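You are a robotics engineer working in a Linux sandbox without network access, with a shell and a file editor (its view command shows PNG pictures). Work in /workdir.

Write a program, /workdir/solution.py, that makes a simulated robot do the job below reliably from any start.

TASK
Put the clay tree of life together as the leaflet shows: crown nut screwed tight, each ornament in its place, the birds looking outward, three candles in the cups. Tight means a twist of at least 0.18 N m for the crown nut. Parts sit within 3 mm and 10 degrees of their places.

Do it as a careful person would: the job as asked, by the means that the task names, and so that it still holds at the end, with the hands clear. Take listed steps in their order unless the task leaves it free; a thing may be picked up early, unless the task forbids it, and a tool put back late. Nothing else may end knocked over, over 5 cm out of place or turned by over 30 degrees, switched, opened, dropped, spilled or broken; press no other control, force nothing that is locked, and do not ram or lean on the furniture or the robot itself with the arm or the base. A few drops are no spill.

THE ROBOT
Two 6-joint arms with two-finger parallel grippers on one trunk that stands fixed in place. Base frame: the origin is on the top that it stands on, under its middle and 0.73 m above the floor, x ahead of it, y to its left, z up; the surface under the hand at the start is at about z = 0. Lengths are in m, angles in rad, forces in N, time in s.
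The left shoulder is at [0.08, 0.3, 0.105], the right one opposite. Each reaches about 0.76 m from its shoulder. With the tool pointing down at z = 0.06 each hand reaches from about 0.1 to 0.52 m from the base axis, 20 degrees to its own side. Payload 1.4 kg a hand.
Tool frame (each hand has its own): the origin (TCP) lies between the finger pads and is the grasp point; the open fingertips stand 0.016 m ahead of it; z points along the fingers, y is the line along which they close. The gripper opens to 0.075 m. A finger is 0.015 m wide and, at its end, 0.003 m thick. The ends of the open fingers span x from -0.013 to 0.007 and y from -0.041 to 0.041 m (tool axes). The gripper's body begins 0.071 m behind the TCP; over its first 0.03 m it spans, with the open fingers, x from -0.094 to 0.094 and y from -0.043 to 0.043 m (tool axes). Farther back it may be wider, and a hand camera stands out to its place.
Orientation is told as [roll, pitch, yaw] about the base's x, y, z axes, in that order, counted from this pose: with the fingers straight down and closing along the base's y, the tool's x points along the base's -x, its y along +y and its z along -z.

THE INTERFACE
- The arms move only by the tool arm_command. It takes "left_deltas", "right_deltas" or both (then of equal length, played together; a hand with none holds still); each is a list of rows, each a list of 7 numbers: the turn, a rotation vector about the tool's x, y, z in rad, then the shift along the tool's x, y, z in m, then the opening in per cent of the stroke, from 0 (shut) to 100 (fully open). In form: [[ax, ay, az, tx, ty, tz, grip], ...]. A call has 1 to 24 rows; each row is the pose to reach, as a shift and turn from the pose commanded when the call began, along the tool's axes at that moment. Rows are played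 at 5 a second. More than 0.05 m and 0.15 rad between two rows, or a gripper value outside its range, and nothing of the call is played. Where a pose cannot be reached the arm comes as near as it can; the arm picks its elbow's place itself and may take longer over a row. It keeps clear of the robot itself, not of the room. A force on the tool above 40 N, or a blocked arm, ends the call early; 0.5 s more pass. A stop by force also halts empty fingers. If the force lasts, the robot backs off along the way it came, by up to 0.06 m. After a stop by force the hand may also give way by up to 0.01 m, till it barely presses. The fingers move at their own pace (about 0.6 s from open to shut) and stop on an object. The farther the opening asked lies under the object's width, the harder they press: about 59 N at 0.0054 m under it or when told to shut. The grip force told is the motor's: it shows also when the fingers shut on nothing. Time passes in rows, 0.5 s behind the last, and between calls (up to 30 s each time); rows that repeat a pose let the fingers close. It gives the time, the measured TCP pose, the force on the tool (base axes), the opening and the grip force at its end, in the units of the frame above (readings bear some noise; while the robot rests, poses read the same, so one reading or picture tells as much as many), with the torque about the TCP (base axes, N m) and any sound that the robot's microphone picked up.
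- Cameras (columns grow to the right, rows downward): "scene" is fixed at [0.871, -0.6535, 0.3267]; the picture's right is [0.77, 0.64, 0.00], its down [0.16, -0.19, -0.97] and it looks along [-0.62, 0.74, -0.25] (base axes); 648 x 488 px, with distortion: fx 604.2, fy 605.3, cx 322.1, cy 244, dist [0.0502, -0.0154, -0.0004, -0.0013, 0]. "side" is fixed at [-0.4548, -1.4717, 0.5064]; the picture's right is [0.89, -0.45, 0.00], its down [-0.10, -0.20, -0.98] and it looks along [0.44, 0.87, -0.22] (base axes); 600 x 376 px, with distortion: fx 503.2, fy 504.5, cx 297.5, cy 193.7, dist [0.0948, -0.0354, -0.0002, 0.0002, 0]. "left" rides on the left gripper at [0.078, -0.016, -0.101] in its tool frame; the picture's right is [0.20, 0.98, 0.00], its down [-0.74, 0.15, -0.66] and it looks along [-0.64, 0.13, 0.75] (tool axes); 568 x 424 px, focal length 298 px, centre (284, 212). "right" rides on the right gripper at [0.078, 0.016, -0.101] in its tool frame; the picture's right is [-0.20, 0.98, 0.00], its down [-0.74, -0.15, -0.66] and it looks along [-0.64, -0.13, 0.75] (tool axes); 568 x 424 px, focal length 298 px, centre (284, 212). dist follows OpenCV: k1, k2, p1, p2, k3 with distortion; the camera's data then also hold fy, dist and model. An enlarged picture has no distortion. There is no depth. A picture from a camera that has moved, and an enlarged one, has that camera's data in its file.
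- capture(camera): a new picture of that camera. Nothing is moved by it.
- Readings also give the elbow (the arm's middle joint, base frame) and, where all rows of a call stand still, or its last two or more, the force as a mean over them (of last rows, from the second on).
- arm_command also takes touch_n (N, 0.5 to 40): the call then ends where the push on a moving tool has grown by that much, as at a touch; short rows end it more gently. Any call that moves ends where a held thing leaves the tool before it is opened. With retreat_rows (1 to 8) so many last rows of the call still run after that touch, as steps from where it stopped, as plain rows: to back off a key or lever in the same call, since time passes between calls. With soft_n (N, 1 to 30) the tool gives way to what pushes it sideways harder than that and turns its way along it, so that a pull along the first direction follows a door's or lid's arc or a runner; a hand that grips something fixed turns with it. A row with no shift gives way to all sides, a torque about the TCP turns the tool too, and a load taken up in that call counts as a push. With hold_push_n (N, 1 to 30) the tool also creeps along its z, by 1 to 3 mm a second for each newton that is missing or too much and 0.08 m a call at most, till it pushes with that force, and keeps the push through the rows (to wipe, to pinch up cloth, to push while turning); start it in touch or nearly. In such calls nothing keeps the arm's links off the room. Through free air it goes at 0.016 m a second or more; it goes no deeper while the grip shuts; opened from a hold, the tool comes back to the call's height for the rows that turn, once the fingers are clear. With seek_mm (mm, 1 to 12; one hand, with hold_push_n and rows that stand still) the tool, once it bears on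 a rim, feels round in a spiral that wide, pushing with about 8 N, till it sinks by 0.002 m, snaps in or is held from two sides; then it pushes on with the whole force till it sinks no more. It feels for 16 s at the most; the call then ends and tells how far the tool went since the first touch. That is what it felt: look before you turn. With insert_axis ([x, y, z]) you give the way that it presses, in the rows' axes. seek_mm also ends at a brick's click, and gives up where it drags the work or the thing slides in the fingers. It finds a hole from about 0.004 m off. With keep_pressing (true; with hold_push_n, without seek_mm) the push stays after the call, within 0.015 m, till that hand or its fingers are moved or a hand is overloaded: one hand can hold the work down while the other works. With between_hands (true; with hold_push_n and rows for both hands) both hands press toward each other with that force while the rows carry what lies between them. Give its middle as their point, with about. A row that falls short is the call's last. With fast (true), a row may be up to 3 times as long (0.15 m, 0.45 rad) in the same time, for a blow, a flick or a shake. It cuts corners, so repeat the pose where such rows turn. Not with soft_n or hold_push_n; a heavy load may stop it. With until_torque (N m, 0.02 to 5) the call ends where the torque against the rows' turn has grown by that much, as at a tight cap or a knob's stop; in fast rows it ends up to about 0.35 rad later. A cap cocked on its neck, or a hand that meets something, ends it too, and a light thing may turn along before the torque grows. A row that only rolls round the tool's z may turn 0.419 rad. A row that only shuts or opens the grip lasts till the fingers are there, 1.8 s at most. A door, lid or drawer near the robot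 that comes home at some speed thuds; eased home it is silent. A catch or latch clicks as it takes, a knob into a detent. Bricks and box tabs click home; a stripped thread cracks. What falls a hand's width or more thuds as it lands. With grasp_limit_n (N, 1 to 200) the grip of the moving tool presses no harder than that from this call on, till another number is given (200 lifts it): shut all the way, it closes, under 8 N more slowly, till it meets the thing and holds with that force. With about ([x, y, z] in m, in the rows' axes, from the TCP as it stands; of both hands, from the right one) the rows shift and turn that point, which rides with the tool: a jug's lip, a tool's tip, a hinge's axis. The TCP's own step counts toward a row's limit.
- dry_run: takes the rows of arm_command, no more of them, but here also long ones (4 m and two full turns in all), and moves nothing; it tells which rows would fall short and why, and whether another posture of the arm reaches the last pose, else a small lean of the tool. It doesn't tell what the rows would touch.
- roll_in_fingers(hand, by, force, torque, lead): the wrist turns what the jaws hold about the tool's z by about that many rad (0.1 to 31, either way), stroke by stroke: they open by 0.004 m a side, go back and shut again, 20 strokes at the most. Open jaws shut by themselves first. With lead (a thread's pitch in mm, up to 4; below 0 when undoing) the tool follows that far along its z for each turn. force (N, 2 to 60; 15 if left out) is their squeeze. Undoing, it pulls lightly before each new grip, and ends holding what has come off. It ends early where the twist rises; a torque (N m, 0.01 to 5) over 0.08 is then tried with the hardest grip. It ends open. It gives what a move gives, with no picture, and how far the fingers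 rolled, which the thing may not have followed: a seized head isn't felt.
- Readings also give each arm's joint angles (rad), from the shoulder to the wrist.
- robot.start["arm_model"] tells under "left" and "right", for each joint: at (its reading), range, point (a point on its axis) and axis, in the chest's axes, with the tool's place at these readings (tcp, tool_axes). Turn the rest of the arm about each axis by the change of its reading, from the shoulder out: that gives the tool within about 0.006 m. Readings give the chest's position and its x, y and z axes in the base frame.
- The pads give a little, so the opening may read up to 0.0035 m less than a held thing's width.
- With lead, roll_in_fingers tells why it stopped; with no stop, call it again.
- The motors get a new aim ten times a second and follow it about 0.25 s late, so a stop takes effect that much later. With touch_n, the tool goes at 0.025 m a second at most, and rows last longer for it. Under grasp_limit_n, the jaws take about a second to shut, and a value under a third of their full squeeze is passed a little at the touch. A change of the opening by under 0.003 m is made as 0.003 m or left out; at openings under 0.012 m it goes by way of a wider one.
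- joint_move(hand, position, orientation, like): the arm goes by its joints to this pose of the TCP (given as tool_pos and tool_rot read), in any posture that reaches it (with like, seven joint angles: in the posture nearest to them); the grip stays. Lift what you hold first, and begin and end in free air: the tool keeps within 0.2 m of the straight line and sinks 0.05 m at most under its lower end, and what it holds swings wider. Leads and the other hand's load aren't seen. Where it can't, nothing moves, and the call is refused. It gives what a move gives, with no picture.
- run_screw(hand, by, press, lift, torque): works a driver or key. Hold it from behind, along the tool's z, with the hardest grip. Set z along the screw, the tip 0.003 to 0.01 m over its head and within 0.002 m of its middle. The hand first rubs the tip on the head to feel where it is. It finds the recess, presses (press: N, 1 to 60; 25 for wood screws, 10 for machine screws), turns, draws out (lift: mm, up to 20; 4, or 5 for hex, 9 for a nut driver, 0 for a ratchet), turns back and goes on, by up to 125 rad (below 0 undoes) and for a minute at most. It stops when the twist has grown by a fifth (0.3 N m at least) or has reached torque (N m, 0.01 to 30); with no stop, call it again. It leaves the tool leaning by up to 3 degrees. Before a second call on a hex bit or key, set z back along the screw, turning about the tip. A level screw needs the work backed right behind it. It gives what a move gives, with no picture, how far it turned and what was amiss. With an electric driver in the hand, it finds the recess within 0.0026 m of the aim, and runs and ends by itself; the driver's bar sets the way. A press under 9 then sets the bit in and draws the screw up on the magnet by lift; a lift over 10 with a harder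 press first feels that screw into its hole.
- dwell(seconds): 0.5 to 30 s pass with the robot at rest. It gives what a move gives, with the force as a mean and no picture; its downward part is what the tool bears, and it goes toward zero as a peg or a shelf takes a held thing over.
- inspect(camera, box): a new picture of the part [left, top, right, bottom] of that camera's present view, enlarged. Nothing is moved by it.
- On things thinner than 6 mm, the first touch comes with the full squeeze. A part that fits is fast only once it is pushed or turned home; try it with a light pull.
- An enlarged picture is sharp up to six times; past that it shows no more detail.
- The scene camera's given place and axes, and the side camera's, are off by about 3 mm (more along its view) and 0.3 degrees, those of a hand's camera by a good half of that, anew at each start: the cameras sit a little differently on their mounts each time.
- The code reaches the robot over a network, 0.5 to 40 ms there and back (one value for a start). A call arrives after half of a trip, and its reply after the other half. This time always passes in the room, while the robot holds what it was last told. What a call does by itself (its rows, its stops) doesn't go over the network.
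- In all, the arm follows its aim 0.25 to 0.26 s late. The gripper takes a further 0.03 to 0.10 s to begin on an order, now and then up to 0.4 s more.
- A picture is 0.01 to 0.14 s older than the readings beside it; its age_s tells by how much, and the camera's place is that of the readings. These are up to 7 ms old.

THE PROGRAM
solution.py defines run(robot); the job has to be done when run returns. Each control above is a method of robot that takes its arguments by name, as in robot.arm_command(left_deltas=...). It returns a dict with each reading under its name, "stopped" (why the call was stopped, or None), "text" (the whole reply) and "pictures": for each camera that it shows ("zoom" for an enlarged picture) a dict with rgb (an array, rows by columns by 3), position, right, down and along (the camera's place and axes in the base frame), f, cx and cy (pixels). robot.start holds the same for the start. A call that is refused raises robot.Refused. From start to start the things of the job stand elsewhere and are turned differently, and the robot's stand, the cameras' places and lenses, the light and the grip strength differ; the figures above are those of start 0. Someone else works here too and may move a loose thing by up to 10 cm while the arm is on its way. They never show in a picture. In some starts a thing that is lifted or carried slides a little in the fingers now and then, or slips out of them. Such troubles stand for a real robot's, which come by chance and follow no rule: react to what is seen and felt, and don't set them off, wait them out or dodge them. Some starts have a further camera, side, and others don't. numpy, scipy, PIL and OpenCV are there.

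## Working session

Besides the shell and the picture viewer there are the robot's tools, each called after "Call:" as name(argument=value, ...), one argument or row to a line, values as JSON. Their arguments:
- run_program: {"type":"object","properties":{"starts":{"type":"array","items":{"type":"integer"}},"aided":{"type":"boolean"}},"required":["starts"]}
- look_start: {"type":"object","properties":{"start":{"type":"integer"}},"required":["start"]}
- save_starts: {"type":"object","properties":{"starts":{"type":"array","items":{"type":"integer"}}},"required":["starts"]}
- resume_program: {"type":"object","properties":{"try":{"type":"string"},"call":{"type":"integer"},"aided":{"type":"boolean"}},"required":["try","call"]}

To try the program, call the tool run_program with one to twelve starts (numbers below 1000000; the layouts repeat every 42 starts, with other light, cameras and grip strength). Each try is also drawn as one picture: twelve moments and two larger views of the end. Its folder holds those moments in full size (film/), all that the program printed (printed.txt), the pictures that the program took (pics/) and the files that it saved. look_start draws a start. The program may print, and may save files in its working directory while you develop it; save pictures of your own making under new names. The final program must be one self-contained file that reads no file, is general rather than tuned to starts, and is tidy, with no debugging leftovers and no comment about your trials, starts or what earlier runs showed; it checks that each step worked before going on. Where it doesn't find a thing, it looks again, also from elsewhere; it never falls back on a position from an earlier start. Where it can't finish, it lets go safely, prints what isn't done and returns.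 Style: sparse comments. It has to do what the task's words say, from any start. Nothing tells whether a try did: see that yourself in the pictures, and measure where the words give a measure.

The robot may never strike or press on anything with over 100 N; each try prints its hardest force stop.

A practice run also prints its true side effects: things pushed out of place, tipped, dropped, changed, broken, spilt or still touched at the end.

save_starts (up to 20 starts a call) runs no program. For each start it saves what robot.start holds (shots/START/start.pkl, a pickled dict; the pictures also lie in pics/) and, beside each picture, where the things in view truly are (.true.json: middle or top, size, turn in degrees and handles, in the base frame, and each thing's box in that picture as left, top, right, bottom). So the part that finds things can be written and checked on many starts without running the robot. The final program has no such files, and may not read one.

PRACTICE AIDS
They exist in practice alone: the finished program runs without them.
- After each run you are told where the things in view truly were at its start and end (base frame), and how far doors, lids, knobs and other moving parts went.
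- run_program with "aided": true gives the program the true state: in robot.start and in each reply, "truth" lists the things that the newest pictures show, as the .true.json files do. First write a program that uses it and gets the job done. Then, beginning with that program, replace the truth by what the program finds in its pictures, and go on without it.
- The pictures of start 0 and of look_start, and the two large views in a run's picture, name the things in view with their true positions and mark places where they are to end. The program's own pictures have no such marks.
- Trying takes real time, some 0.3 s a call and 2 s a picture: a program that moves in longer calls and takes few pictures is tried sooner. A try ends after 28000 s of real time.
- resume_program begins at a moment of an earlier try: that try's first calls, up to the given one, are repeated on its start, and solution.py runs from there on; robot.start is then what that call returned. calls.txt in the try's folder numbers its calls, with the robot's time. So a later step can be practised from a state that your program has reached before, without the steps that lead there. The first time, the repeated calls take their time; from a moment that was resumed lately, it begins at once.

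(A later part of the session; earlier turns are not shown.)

View /workdir/tmp/m1.png

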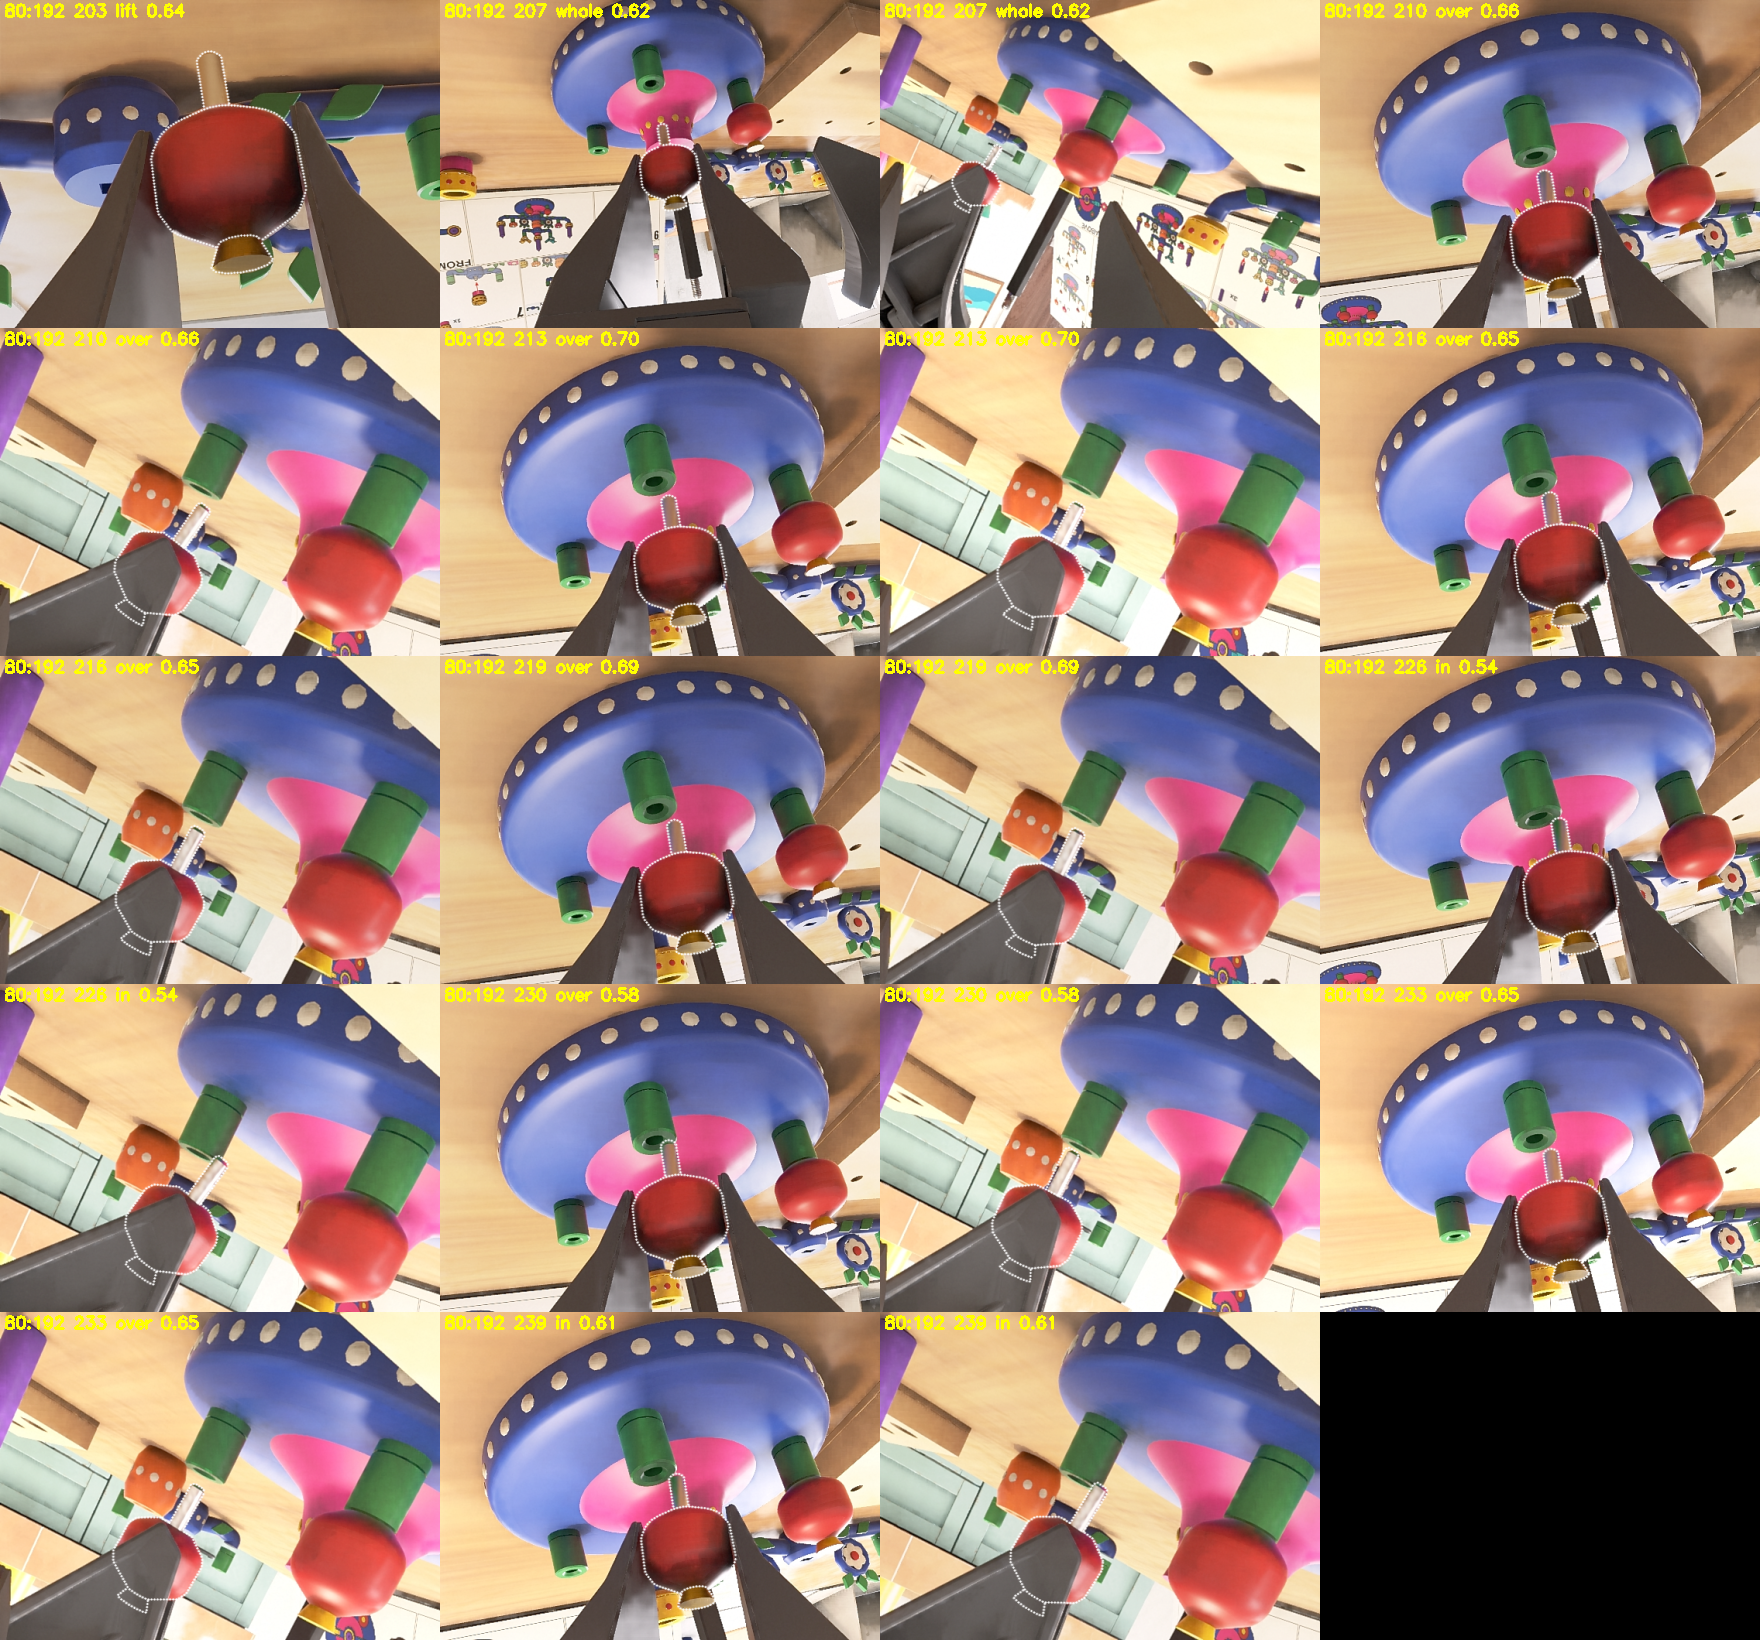

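```bash
cd /workdir && wc -l src/*.py && cat tmp/p2.py && cat src/c_vision.py
```

```text
   174 src/a_geom.py
   163 src/b_shapes.py
   387 src/c_vision.py
   241 src/d_world.py
   206 src/e_arm.py
   135 src/f_plan.py
   381 src/g_eyes.py
   444 src/h_hands.py
   370 src/i_job.py
  2501 total
def joint_edges(strength, t, n):
    shifts = np.stack(np.meshgrid(t[1:-1], t[1:-1]), -1).reshape(-1, 2)
    shifts = shifts[np.linalg.norm(shifts, axis=1) <= t[-1]]
    k = np.round((n @ shifts.T - t[0]) / (t[1] - t[0])).astype(int)
    total = np.take_along_axis(strength, k, 1).sum(0) * (1 - 0.3 * (shifts ** 2).sum(1) / t[-1] ** 2)
    return strength * (np.abs(np.arange(len(t)) - k[:, [np.argmax(total)]]) <= 2)
FAR=float(os.environ.get('FAR',5)); SAT=float(os.environ.get('SAT',40)); CAP=float(os.environ.get('CAP',0.8)); FING=int(os.environ.get('FING',0))
def find_borders(view, uv, n, inside, outside, reach, near=False):
    stride = max(1.0, reach / 14)
    half = int(np.ceil(reach / stride)) + 4
    t = np.arange(-half, half + 1) * stride
    rgb = view.sample(uv[:, None] + t[:, None] * n[:, None])
    own = membership(rgb, inside[:, None], view.wood)
    known = (outside >= 0) & (outside < WOOD) & (inside >= GREY)
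    own[known] = 1 - membership(rgb[known], outside[known, None], view.wood)
    sums = np.cumsum(own, 1)
    drop = (2 * sums[:, 3:-3] - sums[:, :-6] - sums[:, 6:]) / 3
    mids = t[3:-3] + stride / 2
    change = np.linalg.norm(rgb[:, 5:-1] + rgb[:, 4:-2] - rgb[:, 3:-3] - rgb[:, 2:-4], axis=2) / 2
    metal = inside == METAL
    drop[metal] = joint_edges(np.minimum(change[metal] / SAT, CAP), t[3:-3], n[metal]) if near and metal.any() else 0
    k = np.argmax(drop * (1 - 0.4 * (mids / t[-1]) ** 2), 1)
    rows = np.arange(len(uv))
    at, clear = mids[k], drop[rows, k]
    if stride == 1:
        fine = np.arange(-3.5, 3.6, 0.5)
        rgb = view.sample(uv[:, None] + (at[:, None] + fine)[..., None] * n[:, None])
        slope = ((rgb[:, 2:] - rgb[:, :-2]) ** 2).sum(2) ** 0.5
        j = 1 + np.argmax((slope * np.exp(-(fine[1:-1] / 3) ** 2))[:, 1:-1], 1)
        a, b, c = slope[rows, j - 1], slope[rows, j], slope[rows, j + 1]
        at = at + fine[j + 1] + 0.5 * np.clip((c - a) / np.maximum(4 * b - 2 * a - 2 * c, 1e-6), -1, 1)
    return at, np.clip(clear, 0, 1)
def match(self, k, view, kind, hidden, reach):
        scale = view.scale(apply(self.pose, kind.centre))
        X, n, inside, outside = contour(view, kind.shape, self.pose, hidden, np.clip(scale * kind.radius / 30, 2, 6))
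        if FING and kind.name=='pomegranate':
            keep=outside!=DARK; X, n, inside, outside = X[keep], n[keep], inside[keep], outside[keep]
        if len(X) < 8:
            return []
        near=reach<=FAR
        reach = max(reach * MM * scale, 2.5)
        uv = view.pixels(X) + scale * self.slips[k, :2]
        at, clear = find_borders(view, uv, n, inside, outside, reach, near)
        slip = np.zeros((len(X), self.slips.size))
        slip[:, 3 * k:3 * k + 3] = scale * np.c_[n, np.ones(len(X))]
        return [(view, apply(inv(self.pose) @ view.pose, X), n, slip, (uv * n).sum(1) + at, clear, reach)]
Fit.match=match


# ---------------------------------------------------------------- pictures

# Typical (red - green, green - blue) of each colour, as shares of the brightest channel.
TINTS = {BLUE: [(-0.1, -0.5), (-0.06, -0.28), (0.1, -0.25)], PINK: [(0.72, -0.28), (0.42, -0.2), (0.75, -0.13)],
         GREEN: [(-0.5, 0.52), (-0.28, 0.3), (-0.22, 0.52)], RED: [(0.73, 0.04), (0.48, 0.03), (0.73, 0.09)],
         ORANGE: [(0.62, 0.25), (0.5, 0.24)], YELLOW: [(0.05, 0.65), (0.02, 0.5), (0.2, 0.52), (0.35, 0.48), (0.48, 0.42)],
         TEAL: [(-0.58, -0.03), (-0.33, 0.0)], PURPLE: [(0.37, -0.54), (0.36, -0.38)],
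         WOOD: [(0.32, 0.25), (0.22, 0.29), (0.1, 0.28), (0.25, 0.17)], GREY: [(0, 0), (0.1, 0.1), (-0.12, 0.08), (0.17, 0.03)]}


def tint_table():
    """For each hue and saturation, how far it belongs to each colour."""
    grid = np.stack(np.meshgrid(*[np.linspace(-1, 1, 129)] * 2, indexing="ij"), -1)
    far = np.stack([((grid[..., None, :] - np.array(TINTS[c])) ** 2).sum(-1).min(-1) for c in sorted(TINTS)], -1)
    like = np.exp(-(far - far.min(-1, keepdims=True)) / 0.008)
    return (like / like.sum(-1, keepdims=True)).astype(np.float32)


def likeness_table():
    """How well one colour may pass for another in shade or glare; the last row is for no colour."""
    table = np.diag(np.arange(METAL + 2) < WOOD).astype(float)
    for a, b, share in ((ORANGE, YELLOW, 0.5), (ORANGE, RED, 0.5), (PINK, RED, 0.5), (GREEN, TEAL, 0.3), (BLUE, PURPLE, 0.3)):
        table[a, b] = table[b, a] = share
    return table


TINT_TABLE, ALIKE = tint_table(), likeness_table()


def tint(rgb, wood=(255, 1.0)):
    """Indices into the tint table. Bright orange pales to the colour of wood, but stays redder than wood as bright."""
    top = rgb.max(-1) + 3
    red, yellow = ((rgb[..., k] - rgb[..., k + 1]) / top for k in (0, 1))
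    pale = (top > wood[0]) & (red > wood[1] + 0.055 - 0.001 * (top - wood[0])) & (red < 0.56) & (np.abs(yellow - 0.28) < 0.14)
    return tuple((64 * np.where(pale, orange, v) + 64.5).astype(int) for v, orange in zip((red, yellow), TINTS[ORANGE][0]))


def wood_tone(rgb):
    """The usual brightness of the wood in a picture, and its redness at that brightness."""
    wood = rgb[TINT_TABLE[tint(rgb)][..., WOOD] > 0.5]
    if len(wood) < 200:
        return 255, 1.0
    level = np.sort(wood[:, 0])[len(wood) // 2]
    wood = wood[np.abs(wood[:, 0] - level) < 8]
    return max(level, 170), max(np.percentile(1 - wood[:, 1] / wood[:, 0], 80), 0.11)


def membership(rgb, colour, wood):
    """How far pixels (floats) are of this colour, from 0 to 1."""
    a, b = tint(rgb, wood)
    share = TINT_TABLE[a, b, np.minimum(colour, GREY)]
    return np.where(colour == DARK, np.clip((95 - rgb.max(-1)) / 30, 0, 1) * TINT_TABLE[a, b, WOOD:].sum(-1), share)


class View:
    """A picture with its camera. Slack is how far (m) things may show off their true places."""
    hands = []

    def __init__(self, picture):
        self.rgb = np.asarray(picture["rgb"], np.float32)
        self.wood = wood_tone(self.rgb[::6, ::6])
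        axes = np.array([picture[k] for k in ("right", "down", "along")]).T
        self.pose, self.slack = pose(Rotation.from_matrix(axes).as_matrix(), picture["position"]), 5e-5
        self.f = float(picture["f"])
        self.centre = np.array([picture["cx"], picture["cy"]], float)
        self.size = np.array(self.rgb.shape[1::-1])

    def pixels(self, X):
        """Where points of the camera's frame show."""
        return self.centre + self.f * X[..., :2] / np.maximum(X[..., 2:], 1e-3)

    def project(self, X):
        return self.pixels(apply(inv(self.pose), X))

    def rays(self, uv):
        return np.concatenate([(uv - self.centre) / self.f, np.ones(uv.shape[:-1] + (1,))], -1)

    def direction(self, uv):
        return unit(self.rays(uv) @ self.pose[:3, :3].T)

    def scale(self, X):
        """Pixels to the metre at a point."""
        return self.f / max(apply(inv(self.pose), X)[2], 0.06)

    def holds(self, uv, border=2):
        return ((uv > border) & (uv < self.size - border)).all(-1)

    def sample(self, uv):
        at = (uv - 0.5).astype(np.float32)
        return cv2.remap(self.rgb, at[..., 0], at[..., 1], cv2.INTER_LINEAR, borderMode=cv2.BORDER_REPLICATE)


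class Outline:
    """One piece as a camera sees it."""

    def __init__(self, view, piece, T):
        X = apply(T, piece.points)
        self.colour = piece.colour
        self.whole = X[:, 2].min() > 0.01
        uv = view.pixels(X)
        self.low, self.high = uv.min(0), uv.max(0)
        self.shown = X[:, 2].max() > 0.01 and (self.high > 0).all() and (self.low < view.size).all()
        if self.shown:
            order = cv2.convexHull(uv.astype(np.float32), returnPoints=False)[:, 0]
            self.corners, self.polygon = X[order], uv[order]
            normals = piece.planes[:, :3] @ T[:3, :3].T
            offset = piece.planes[:, 3] - normals @ T[:3, 3]
            nearness = -normals / np.where(offset == 0, 1e-9, offset)[:, None]
            self.front, self.back = nearness[offset > 0].T, nearness[offset <= 0].T
            self.shown = self.front.size > 0

    def samples(self, step):
        edges = np.roll(self.polygon, -1, 0) - self.polygon
        length = np.linalg.norm(edges, axis=1)
        ends = np.cumsum(length)
        at = np.arange(step / 2, ends[-1], step)
        k = np.searchsorted(ends, at)
        part = 1 - (ends[k] - at) / length[k]
        X = self.corners[k] + part[:, None] * (self.corners[(k + 1) % len(ends)] - self.corners[k])
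        return X, edges[k, ::-1] * [1, -1] / length[k, None]


def outlines(view, shape, T):
    T = inv(view.pose) @ T
    return [o for o in (Outline(view, piece, T) for piece in shape) if o.shown]


def first_hit(view, shown, uv):
    """Which of the outlines each pixel shows, or -1."""
    rays = view.rays(uv)
    nearest, who = np.zeros(len(uv)), np.full(len(uv), -1)
    for k, o in enumerate(shown):
        i = np.flatnonzero(((uv >= o.low) & (uv <= o.high)).all(1))
        if len(i):
            w = (rays[i] @ o.front).min(1)
            hit = (w > nearest[i]) & (w > (rays[i] @ o.back).max(1))
            nearest[i[hit]], who[i[hit]] = w[hit], k
    return who


def contour(view, shape, T, others, step):
    """Points of the shape's visible colour borders: place in the camera's frame, outward normal, both colours."""
    own = outlines(view, shape, T)
    parts = [(*o.samples(step), k) for k, o in enumerate(own) if o.whole]
    if not parts:
        return np.zeros((0, 3)), np.zeros((0, 2)), np.zeros(0, int), np.zeros(0, int)
    X, n = np.vstack([p[0] for p in parts]), np.vstack([p[1] for p in parts])
    owner = np.concatenate([np.full(len(p[0]), p[2]) for p in parts])
    keep = view.holds(view.pixels(X), 4)
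    X, n, owner = X[keep], n[keep], owner[keep]
    uv = view.pixels(X)
    shown = own + others
    colours = np.array([o.colour for o in shown] + [-1])
    inner, outer, beyond = first_hit(view, shown, np.vstack([uv - 0.3 * n, uv + 0.7 * n, uv + 3 * n])).reshape(3, -1)
    keep = (inner == owner) & (colours[outer] != colours[owner]) & (colours[beyond] == colours[outer])
    return X[keep], n[keep], colours[owner[keep]], colours[outer[keep]]


def find_borders(view, uv, n, inside, outside, reach):
    """How far along each normal the border truly lies, and how clear it is (0 to 1)."""
    stride = max(1.0, reach / 14)
    half = int(np.ceil(reach / stride)) + 4
    t = np.arange(-half, half + 1) * stride
    rgb = view.sample(uv[:, None] + t[:, None] * n[:, None])
    own = membership(rgb, inside[:, None], view.wood)
    known = (outside >= 0) & (outside < WOOD) & (inside >= GREY)
    own[known] = 1 - membership(rgb[known], outside[known, None], view.wood)
    sums = np.cumsum(own, 1)
    drop = (2 * sums[:, 3:-3] - sums[:, :-6] - sums[:, 6:]) / 3
    mids = t[3:-3] + stride / 2
    change = np.linalg.norm(rgb[:, 5:-1] + rgb[:, 4:-2] - rgb[:, 3:-3] - rgb[:, 2:-4], axis=2) / 2
    metal = inside == METAL
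    drop[metal] = np.minimum(change[metal] / 60, 0.7) * (reach <= 6)
    k = np.argmax(drop * (1 - 0.4 * (mids / t[-1]) ** 2), 1)
    rows = np.arange(len(uv))
    at, clear = mids[k], drop[rows, k]
    if stride == 1:
        fine = np.arange(-3.5, 3.6, 0.5)
        rgb = view.sample(uv[:, None] + (at[:, None] + fine)[..., None] * n[:, None])
        slope = ((rgb[:, 2:] - rgb[:, :-2]) ** 2).sum(2) ** 0.5
        j = 1 + np.argmax((slope * np.exp(-(fine[1:-1] / 3) ** 2))[:, 1:-1], 1)
        a, b, c = slope[rows, j - 1], slope[rows, j], slope[rows, j + 1]
        at = at + fine[j + 1] + 0.5 * np.clip((c - a) / np.maximum(4 * b - 2 * a - 2 * c, 1e-6), -1, 1)
    return at, np.clip(clear, 0, 1)


def information(turns, shifts, R=np.eye(3), lever=np.zeros(3)):
    """Weights of a belief with these spreads (rad, m) along the axes R; lever leads from its pivot to the thing's middle."""
    A = block_diag(R.T, R.T)
    A[3:, :3] = R.T @ np.cross(lever, np.eye(3)).T
    A /= np.r_[np.broadcast_to(turns, 3), np.broadcast_to(shifts, 3)][:, None]
    return A.T @ A


class Fit:
    """A shape's pose, refined until its borders lie on those of the pictures.
    Each view may also slip sideways by its slack, and show all borders a little too far out or in."""

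    def __init__(self, views, kind, T, belief, others, reaches):
        self.pose, self.slips = T, np.zeros((len(views), 3))
        self.weights, self.score = belief, 0.0
        hidden = [view.hands + [o for s, P in others for o in outlines(view, s, P)] for view in views]
        prior = block_diag(belief, *(np.diag(1 / np.square([v.slack, v.slack, 1.5e-4])) for v in views))
        for reach in reaches:
            matches = [m for k, view in enumerate(views) for m in self.match(k, view, kind, hidden[k], reach)]
            if not matches:
                return
            for _ in range(4):
                c = apply(self.pose, kind.centre)
                J, r, clear, noise, wide = (np.concatenate(v) for v in zip(*[self.errors(c, *m) for m in matches]))
                w = clear ** 2 * (clear > 0.25) / (1 + (r / wide) ** 2) ** 2 / noise ** 2
                off = np.r_[gap(T, self.pose)[:3], c - apply(T, kind.centre), self.slips.ravel()]
                spread = inv(J.T @ (J * w[:, None]) + prior)
                step = -spread @ (J.T @ (w * r) + prior @ off)
                self.pose, self.slips = nudged(self.pose, step[:6], c), self.slips + step[6:].reshape(-1, 3)
        self.weights = inv(spread[:6, :6])
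        self.score = float(np.sum((clear > 0.3) * np.exp(-(r / wide) ** 2)) / (len(r) + 8))

    def match(self, k, view, kind, hidden, reach):
        scale = view.scale(apply(self.pose, kind.centre))
        X, n, inside, outside = contour(view, kind.shape, self.pose, hidden, np.clip(scale * kind.radius / 30, 2, 6))
        if len(X) < 8:
            return []
        reach = max(reach * MM * scale, 2.5)
        uv = view.pixels(X) + scale * self.slips[k, :2]
        at, clear = find_borders(view, uv, n, inside, outside, reach)
        slip = np.zeros((len(X), self.slips.size))
        slip[:, 3 * k:3 * k + 3] = scale * np.c_[n, np.ones(len(X))]
        return [(view, apply(inv(self.pose) @ view.pose, X), n, slip, (uv * n).sum(1) + at, clear, reach)]

    def errors(self, c, view, local, n, slip, goal, clear, reach):
        P = apply(self.pose, local)
        X = apply(inv(view.pose), P)
        g = np.c_[n, -(n * X[:, :2]).sum(1) / X[:, 2]] * (view.f / X[:, 2:]) @ view.pose[:3, :3].T
        r = (view.pixels(X) * n).sum(1) + slip @ self.slips.ravel() - goal
        one = np.ones(len(r))
        return np.c_[np.cross(P - c, g), g, slip], r, clear, one * max(1.5, reach / 3), one * max(1.5, reach / 2)


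# ---------------------------------------------------------------- finding things

def painted(view, items, shrink, border=0):
    """The colour that each pixel of a shrunk picture from above should have, or -1; items are shapes with poses."""
    canvas = np.full(view.size[::-1] // shrink + 2 * border, -1, np.int16)
    to_camera = inv(view.pose)
    for piece, X in sorted(((p, apply(T, p.points)) for shape, T in items for p in shape), key=lambda p: p[1][:, 2].max()):
        X = apply(to_camera, X)
        if X[:, 2].min() > 0.01:
            corners = cv2.convexHull(np.round((view.pixels(X) / shrink + border - 0.5) * 8).astype(np.int32))
            cv2.fillConvexPoly(canvas, corners, int(piece.colour), shift=3)
    return canvas


def grown(mask, radius):
    return cv2.distanceTransform((~mask).astype(np.uint8), cv2.DIST_L2, 3) <= radius


class Patch:
    """Coloured pixels that hang together in a shrunk picture."""

    def __init__(self, view, shrink, colours, covered, mask):
        self.view, self.shrink, self.colours, self.covered, self.mask = view, shrink, colours, covered, mask
        self.pixels = (np.argwhere(mask)[:, ::-1] + 0.5) * shrink
        self.middle = self.pixels.mean(0)
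        self.point = meet([view], [self.middle], 0.018)
        self.area = len(self.pixels) * (shrink / view.scale(self.point)) ** 2

    def might_be(self, kind):
        share = ALIKE[kind.colour, self.colours[self.mask]].mean()
        return share > 0.25 and 0.18 < self.area / kind.area < 3.5

    def match(self, kind, T, slip=None):
        """How well a kind in this pose covers the patch, and where its middle then shows.
        It is shifted by the slip (m) if one is given, else onto the patch."""
        canvas, middle = painted(self.view, [(kind.shape, T)], self.shrink, 40), apply(T, kind.centre)
        v, u = np.nonzero(canvas >= 0)
        own, u, v = canvas[v, u], u - 40, v - 40
        shift = np.zeros(2) if slip is None else slip * self.view.scale(middle) / self.shrink
        for again in range(3 * (slip is None), -1, -1):
            x, y = u + round(shift[0]), v + round(shift[1])
            i = np.flatnonzero((x >= 0) & (y >= 0) & (x < self.mask.shape[1]) & (y < self.mask.shape[0]))
            inside = self.mask[y[i], x[i]].sum()
            i = i[~self.covered[y[i], x[i]] & (own[i] < WOOD)]
            if again and len(i):
                shift = self.middle / self.shrink - 0.5 - [u[i].mean(), v[i].mean()]
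        score = ALIKE[own[i], self.colours[y[i], x[i]]].sum() / max(len(i) + len(self.pixels) - inside, 0.6 * len(u), 1)
        return score, self.view.project(middle) + shift * self.shrink


def find_patches(view, known, screens, shrink, scale):
    """The patches that neither known things explain nor screens cover, the largest first.
    A motley patch may be two things, so each of its main colours counts as a patch too."""
    size = view.size // shrink
    rgb = view.rgb[shrink // 2::shrink, shrink // 2::shrink][:size[1], :size[0]]
    colours = np.where(rgb.max(-1) > 28, TINT_TABLE[tint(rgb, view.wood)].argmax(-1), GREY)
    reach, expected = scale * MM / shrink, painted(view, known, shrink)
    covered = grown(painted(view, screens, shrink) >= 0, 2 * reach)
    for colour in range(WOOD):
        covered |= grown(ALIKE[expected, colour] >= 0.5, 7 * reach) & (colours == colour)
    spare = (colours < WOOD) & ~covered
    spare &= grown(~grown(~spare, max(reach, 1)), 2 * reach + 1)
    count, labels = cv2.connectedComponents(grown(spare, 1.5 * reach).astype(np.uint8))
    found = []
    for mask in (spare & (labels == k) for k in range(1, count)):
        shares = np.bincount(colours[mask], minlength=WOOD) / max(mask.sum(), 1)
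        parts = [mask & (colours == c) for c in range(WOOD) if 0.2 < shares[c] < 0.75]
        found += [Patch(view, shrink, colours, covered | mask & ~part, part) for part in [mask] + parts if part.sum() > 12]
    return sorted((p for p in found if p.area > 1e-4), key=lambda p: -p.area)


def meet(views, pixels, height):
    """The point nearest to the pixels' rays; the height only settles what they leave open."""
    A, b = 0.01 * np.outer(EZ, EZ), 0.01 * height * EZ
    for view, uv in zip(views, pixels):
        across = np.eye(3) - np.outer(view.direction(uv), view.direction(uv))
        A, b = A + across, b + across @ view.pose[:3, 3]
    return np.linalg.solve(A + 1e-9 * np.eye(3), b)


def hovers(points, others):
    low = np.r_[points[np.argmin(points[:, 2])] - 0.008 * EZ, 1]
    return low[2] > 0 and not any((piece.planes @ inv(T) @ low).max() < 0.008 for shape, T in others for piece in shape)


def recognise(patches, kinds, others):
    """The kind and pose that best explain patches of one thing in one or more views, after their score."""
    views, guesses, best = [p.view for p in patches], [], (0.0, None, None)
    for kind in kinds:
        for rest in kind.attitudes:
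            height = apply(rest, kind.centre)[2]
            T = shifted(rest, meet(views, [p.middle for p in patches], height) - height * EZ)
            scores, pixels = zip(*[p.match(kind, T) for p in patches])
            T = shifted(T, meet(views, pixels, height) - apply(T, kind.centre))
            guesses.append((np.mean(scores) + 0.02 * (rest[2, 2] > 0.99), kind, T))
    tried = []
    for _, kind, T in sorted(guesses, key=lambda g: -g[0]):
        if len(tried) < 4 and not any(k is kind and kind.apart(T, other) < 0.5 for k, other in tried):
            tried.append((kind, T))
            belief = information([0.1, 0.1, 0.3], [0.01, 0.01, 0.001 if len(views) == 1 else 0.01])
            fit = Fit(views, kind, T, belief, others, (12, 8, 5, 3, 2, 1) if kind.radius > 0.05 else (5, 3, 2, 1))
            score = 0.65 * np.mean([p.match(kind, fit.pose, s[:2])[0] for p, s in zip(patches, fit.slips)]) + 0.35 * fit.score
            score += 0.03 * (fit.pose[2, 2] > 0.95) - 0.27 * hovers(apply(fit.pose, kind.points), others)
            best = max(best, (score, kind, fit.pose), key=lambda b: b[0])
    return best


def find_disc(view):
    """Where on the table a picture shows the foot's blue ring round its pink middle, after how clearly it does."""
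    spots = np.mgrid[0.04:0.64:0.008, -0.64:0.56:0.008, 0:1].reshape(3, -1).T
    shares = {colour: membership(view.rgb, np.array(colour), view.wood) for colour in (BLUE, PINK)}
    scores = 0.0
    for colour, r, z, weight in ((PINK, 30, 22, 0.3), (BLUE, 48, 18, 0.35), (BLUE, 66, 16, 0.35), (BLUE, 90, 16, -0.4)):
        uv = view.project(spots[:, None] + np.c_[disc(0, 0, r, 20), np.full(20, z)] * MM)
        at = np.clip(uv, 0, view.size - 1).astype(int)
        scores = scores + weight * (shares[colour][at[..., 1], at[..., 0]] * view.holds(uv)).mean(1)
    return scores.max(), spots[np.argmax(scores)]


def find_board(views, masks, corners, places):
    """Where a pale board with these corners stands; places are tried first, masks tell where the hand shows."""
    share = np.linspace(0.08, 0.92, 7)[:, None, None]
    sides = np.roll(corners, -1, 0) - corners
    rim = (corners + share * sides).reshape(-1, 3)
    outward = np.tile(unit(np.roll(sides, 1, 0)), (len(share), 1))

    def scores(poses, offset):
        total, count = 0.0, 0.3
        X = apply(poses, np.vstack([rim - offset * outward, rim + offset * outward]))
        for view, mask in zip(views, masks):
            local = apply(inv(view.pose), X)
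            uv = view.pixels(local)
            at = np.clip(uv, 0, view.size - 1).astype(int)
            seen = view.holds(uv) & (local[..., 2] > 0.1) & (local[..., 2] < 0.7) & ~mask[at[..., 1], at[..., 0]]
            inner, outer = np.split(view.rgb.min(-1)[at[..., 1], at[..., 0]], 2, axis=1)
            seen = np.logical_and(*np.split(seen, 2, axis=1))
            total, count = total + seen * np.clip(7 * (inner - outer) / (inner + outer + 1), -1, 1), count + seen
        return (total / count).mean(1)

    best = places[np.argmax(scores(places, 0.008))]
    for step, offset in ((0.003, 0.005), (0.001, 0.003)):
        x = np.array(list(itertools.product(range(-4, 5), repeat=3))) * step
        poses = pose(spin(2, 4 * x[:, 2]) @ best[:3, :3], best[:3, 3] + x * [1, 1, 0])
        found = scores(poses, offset)
        best = poses[np.argmax(found)]
    return found.max(), best
```

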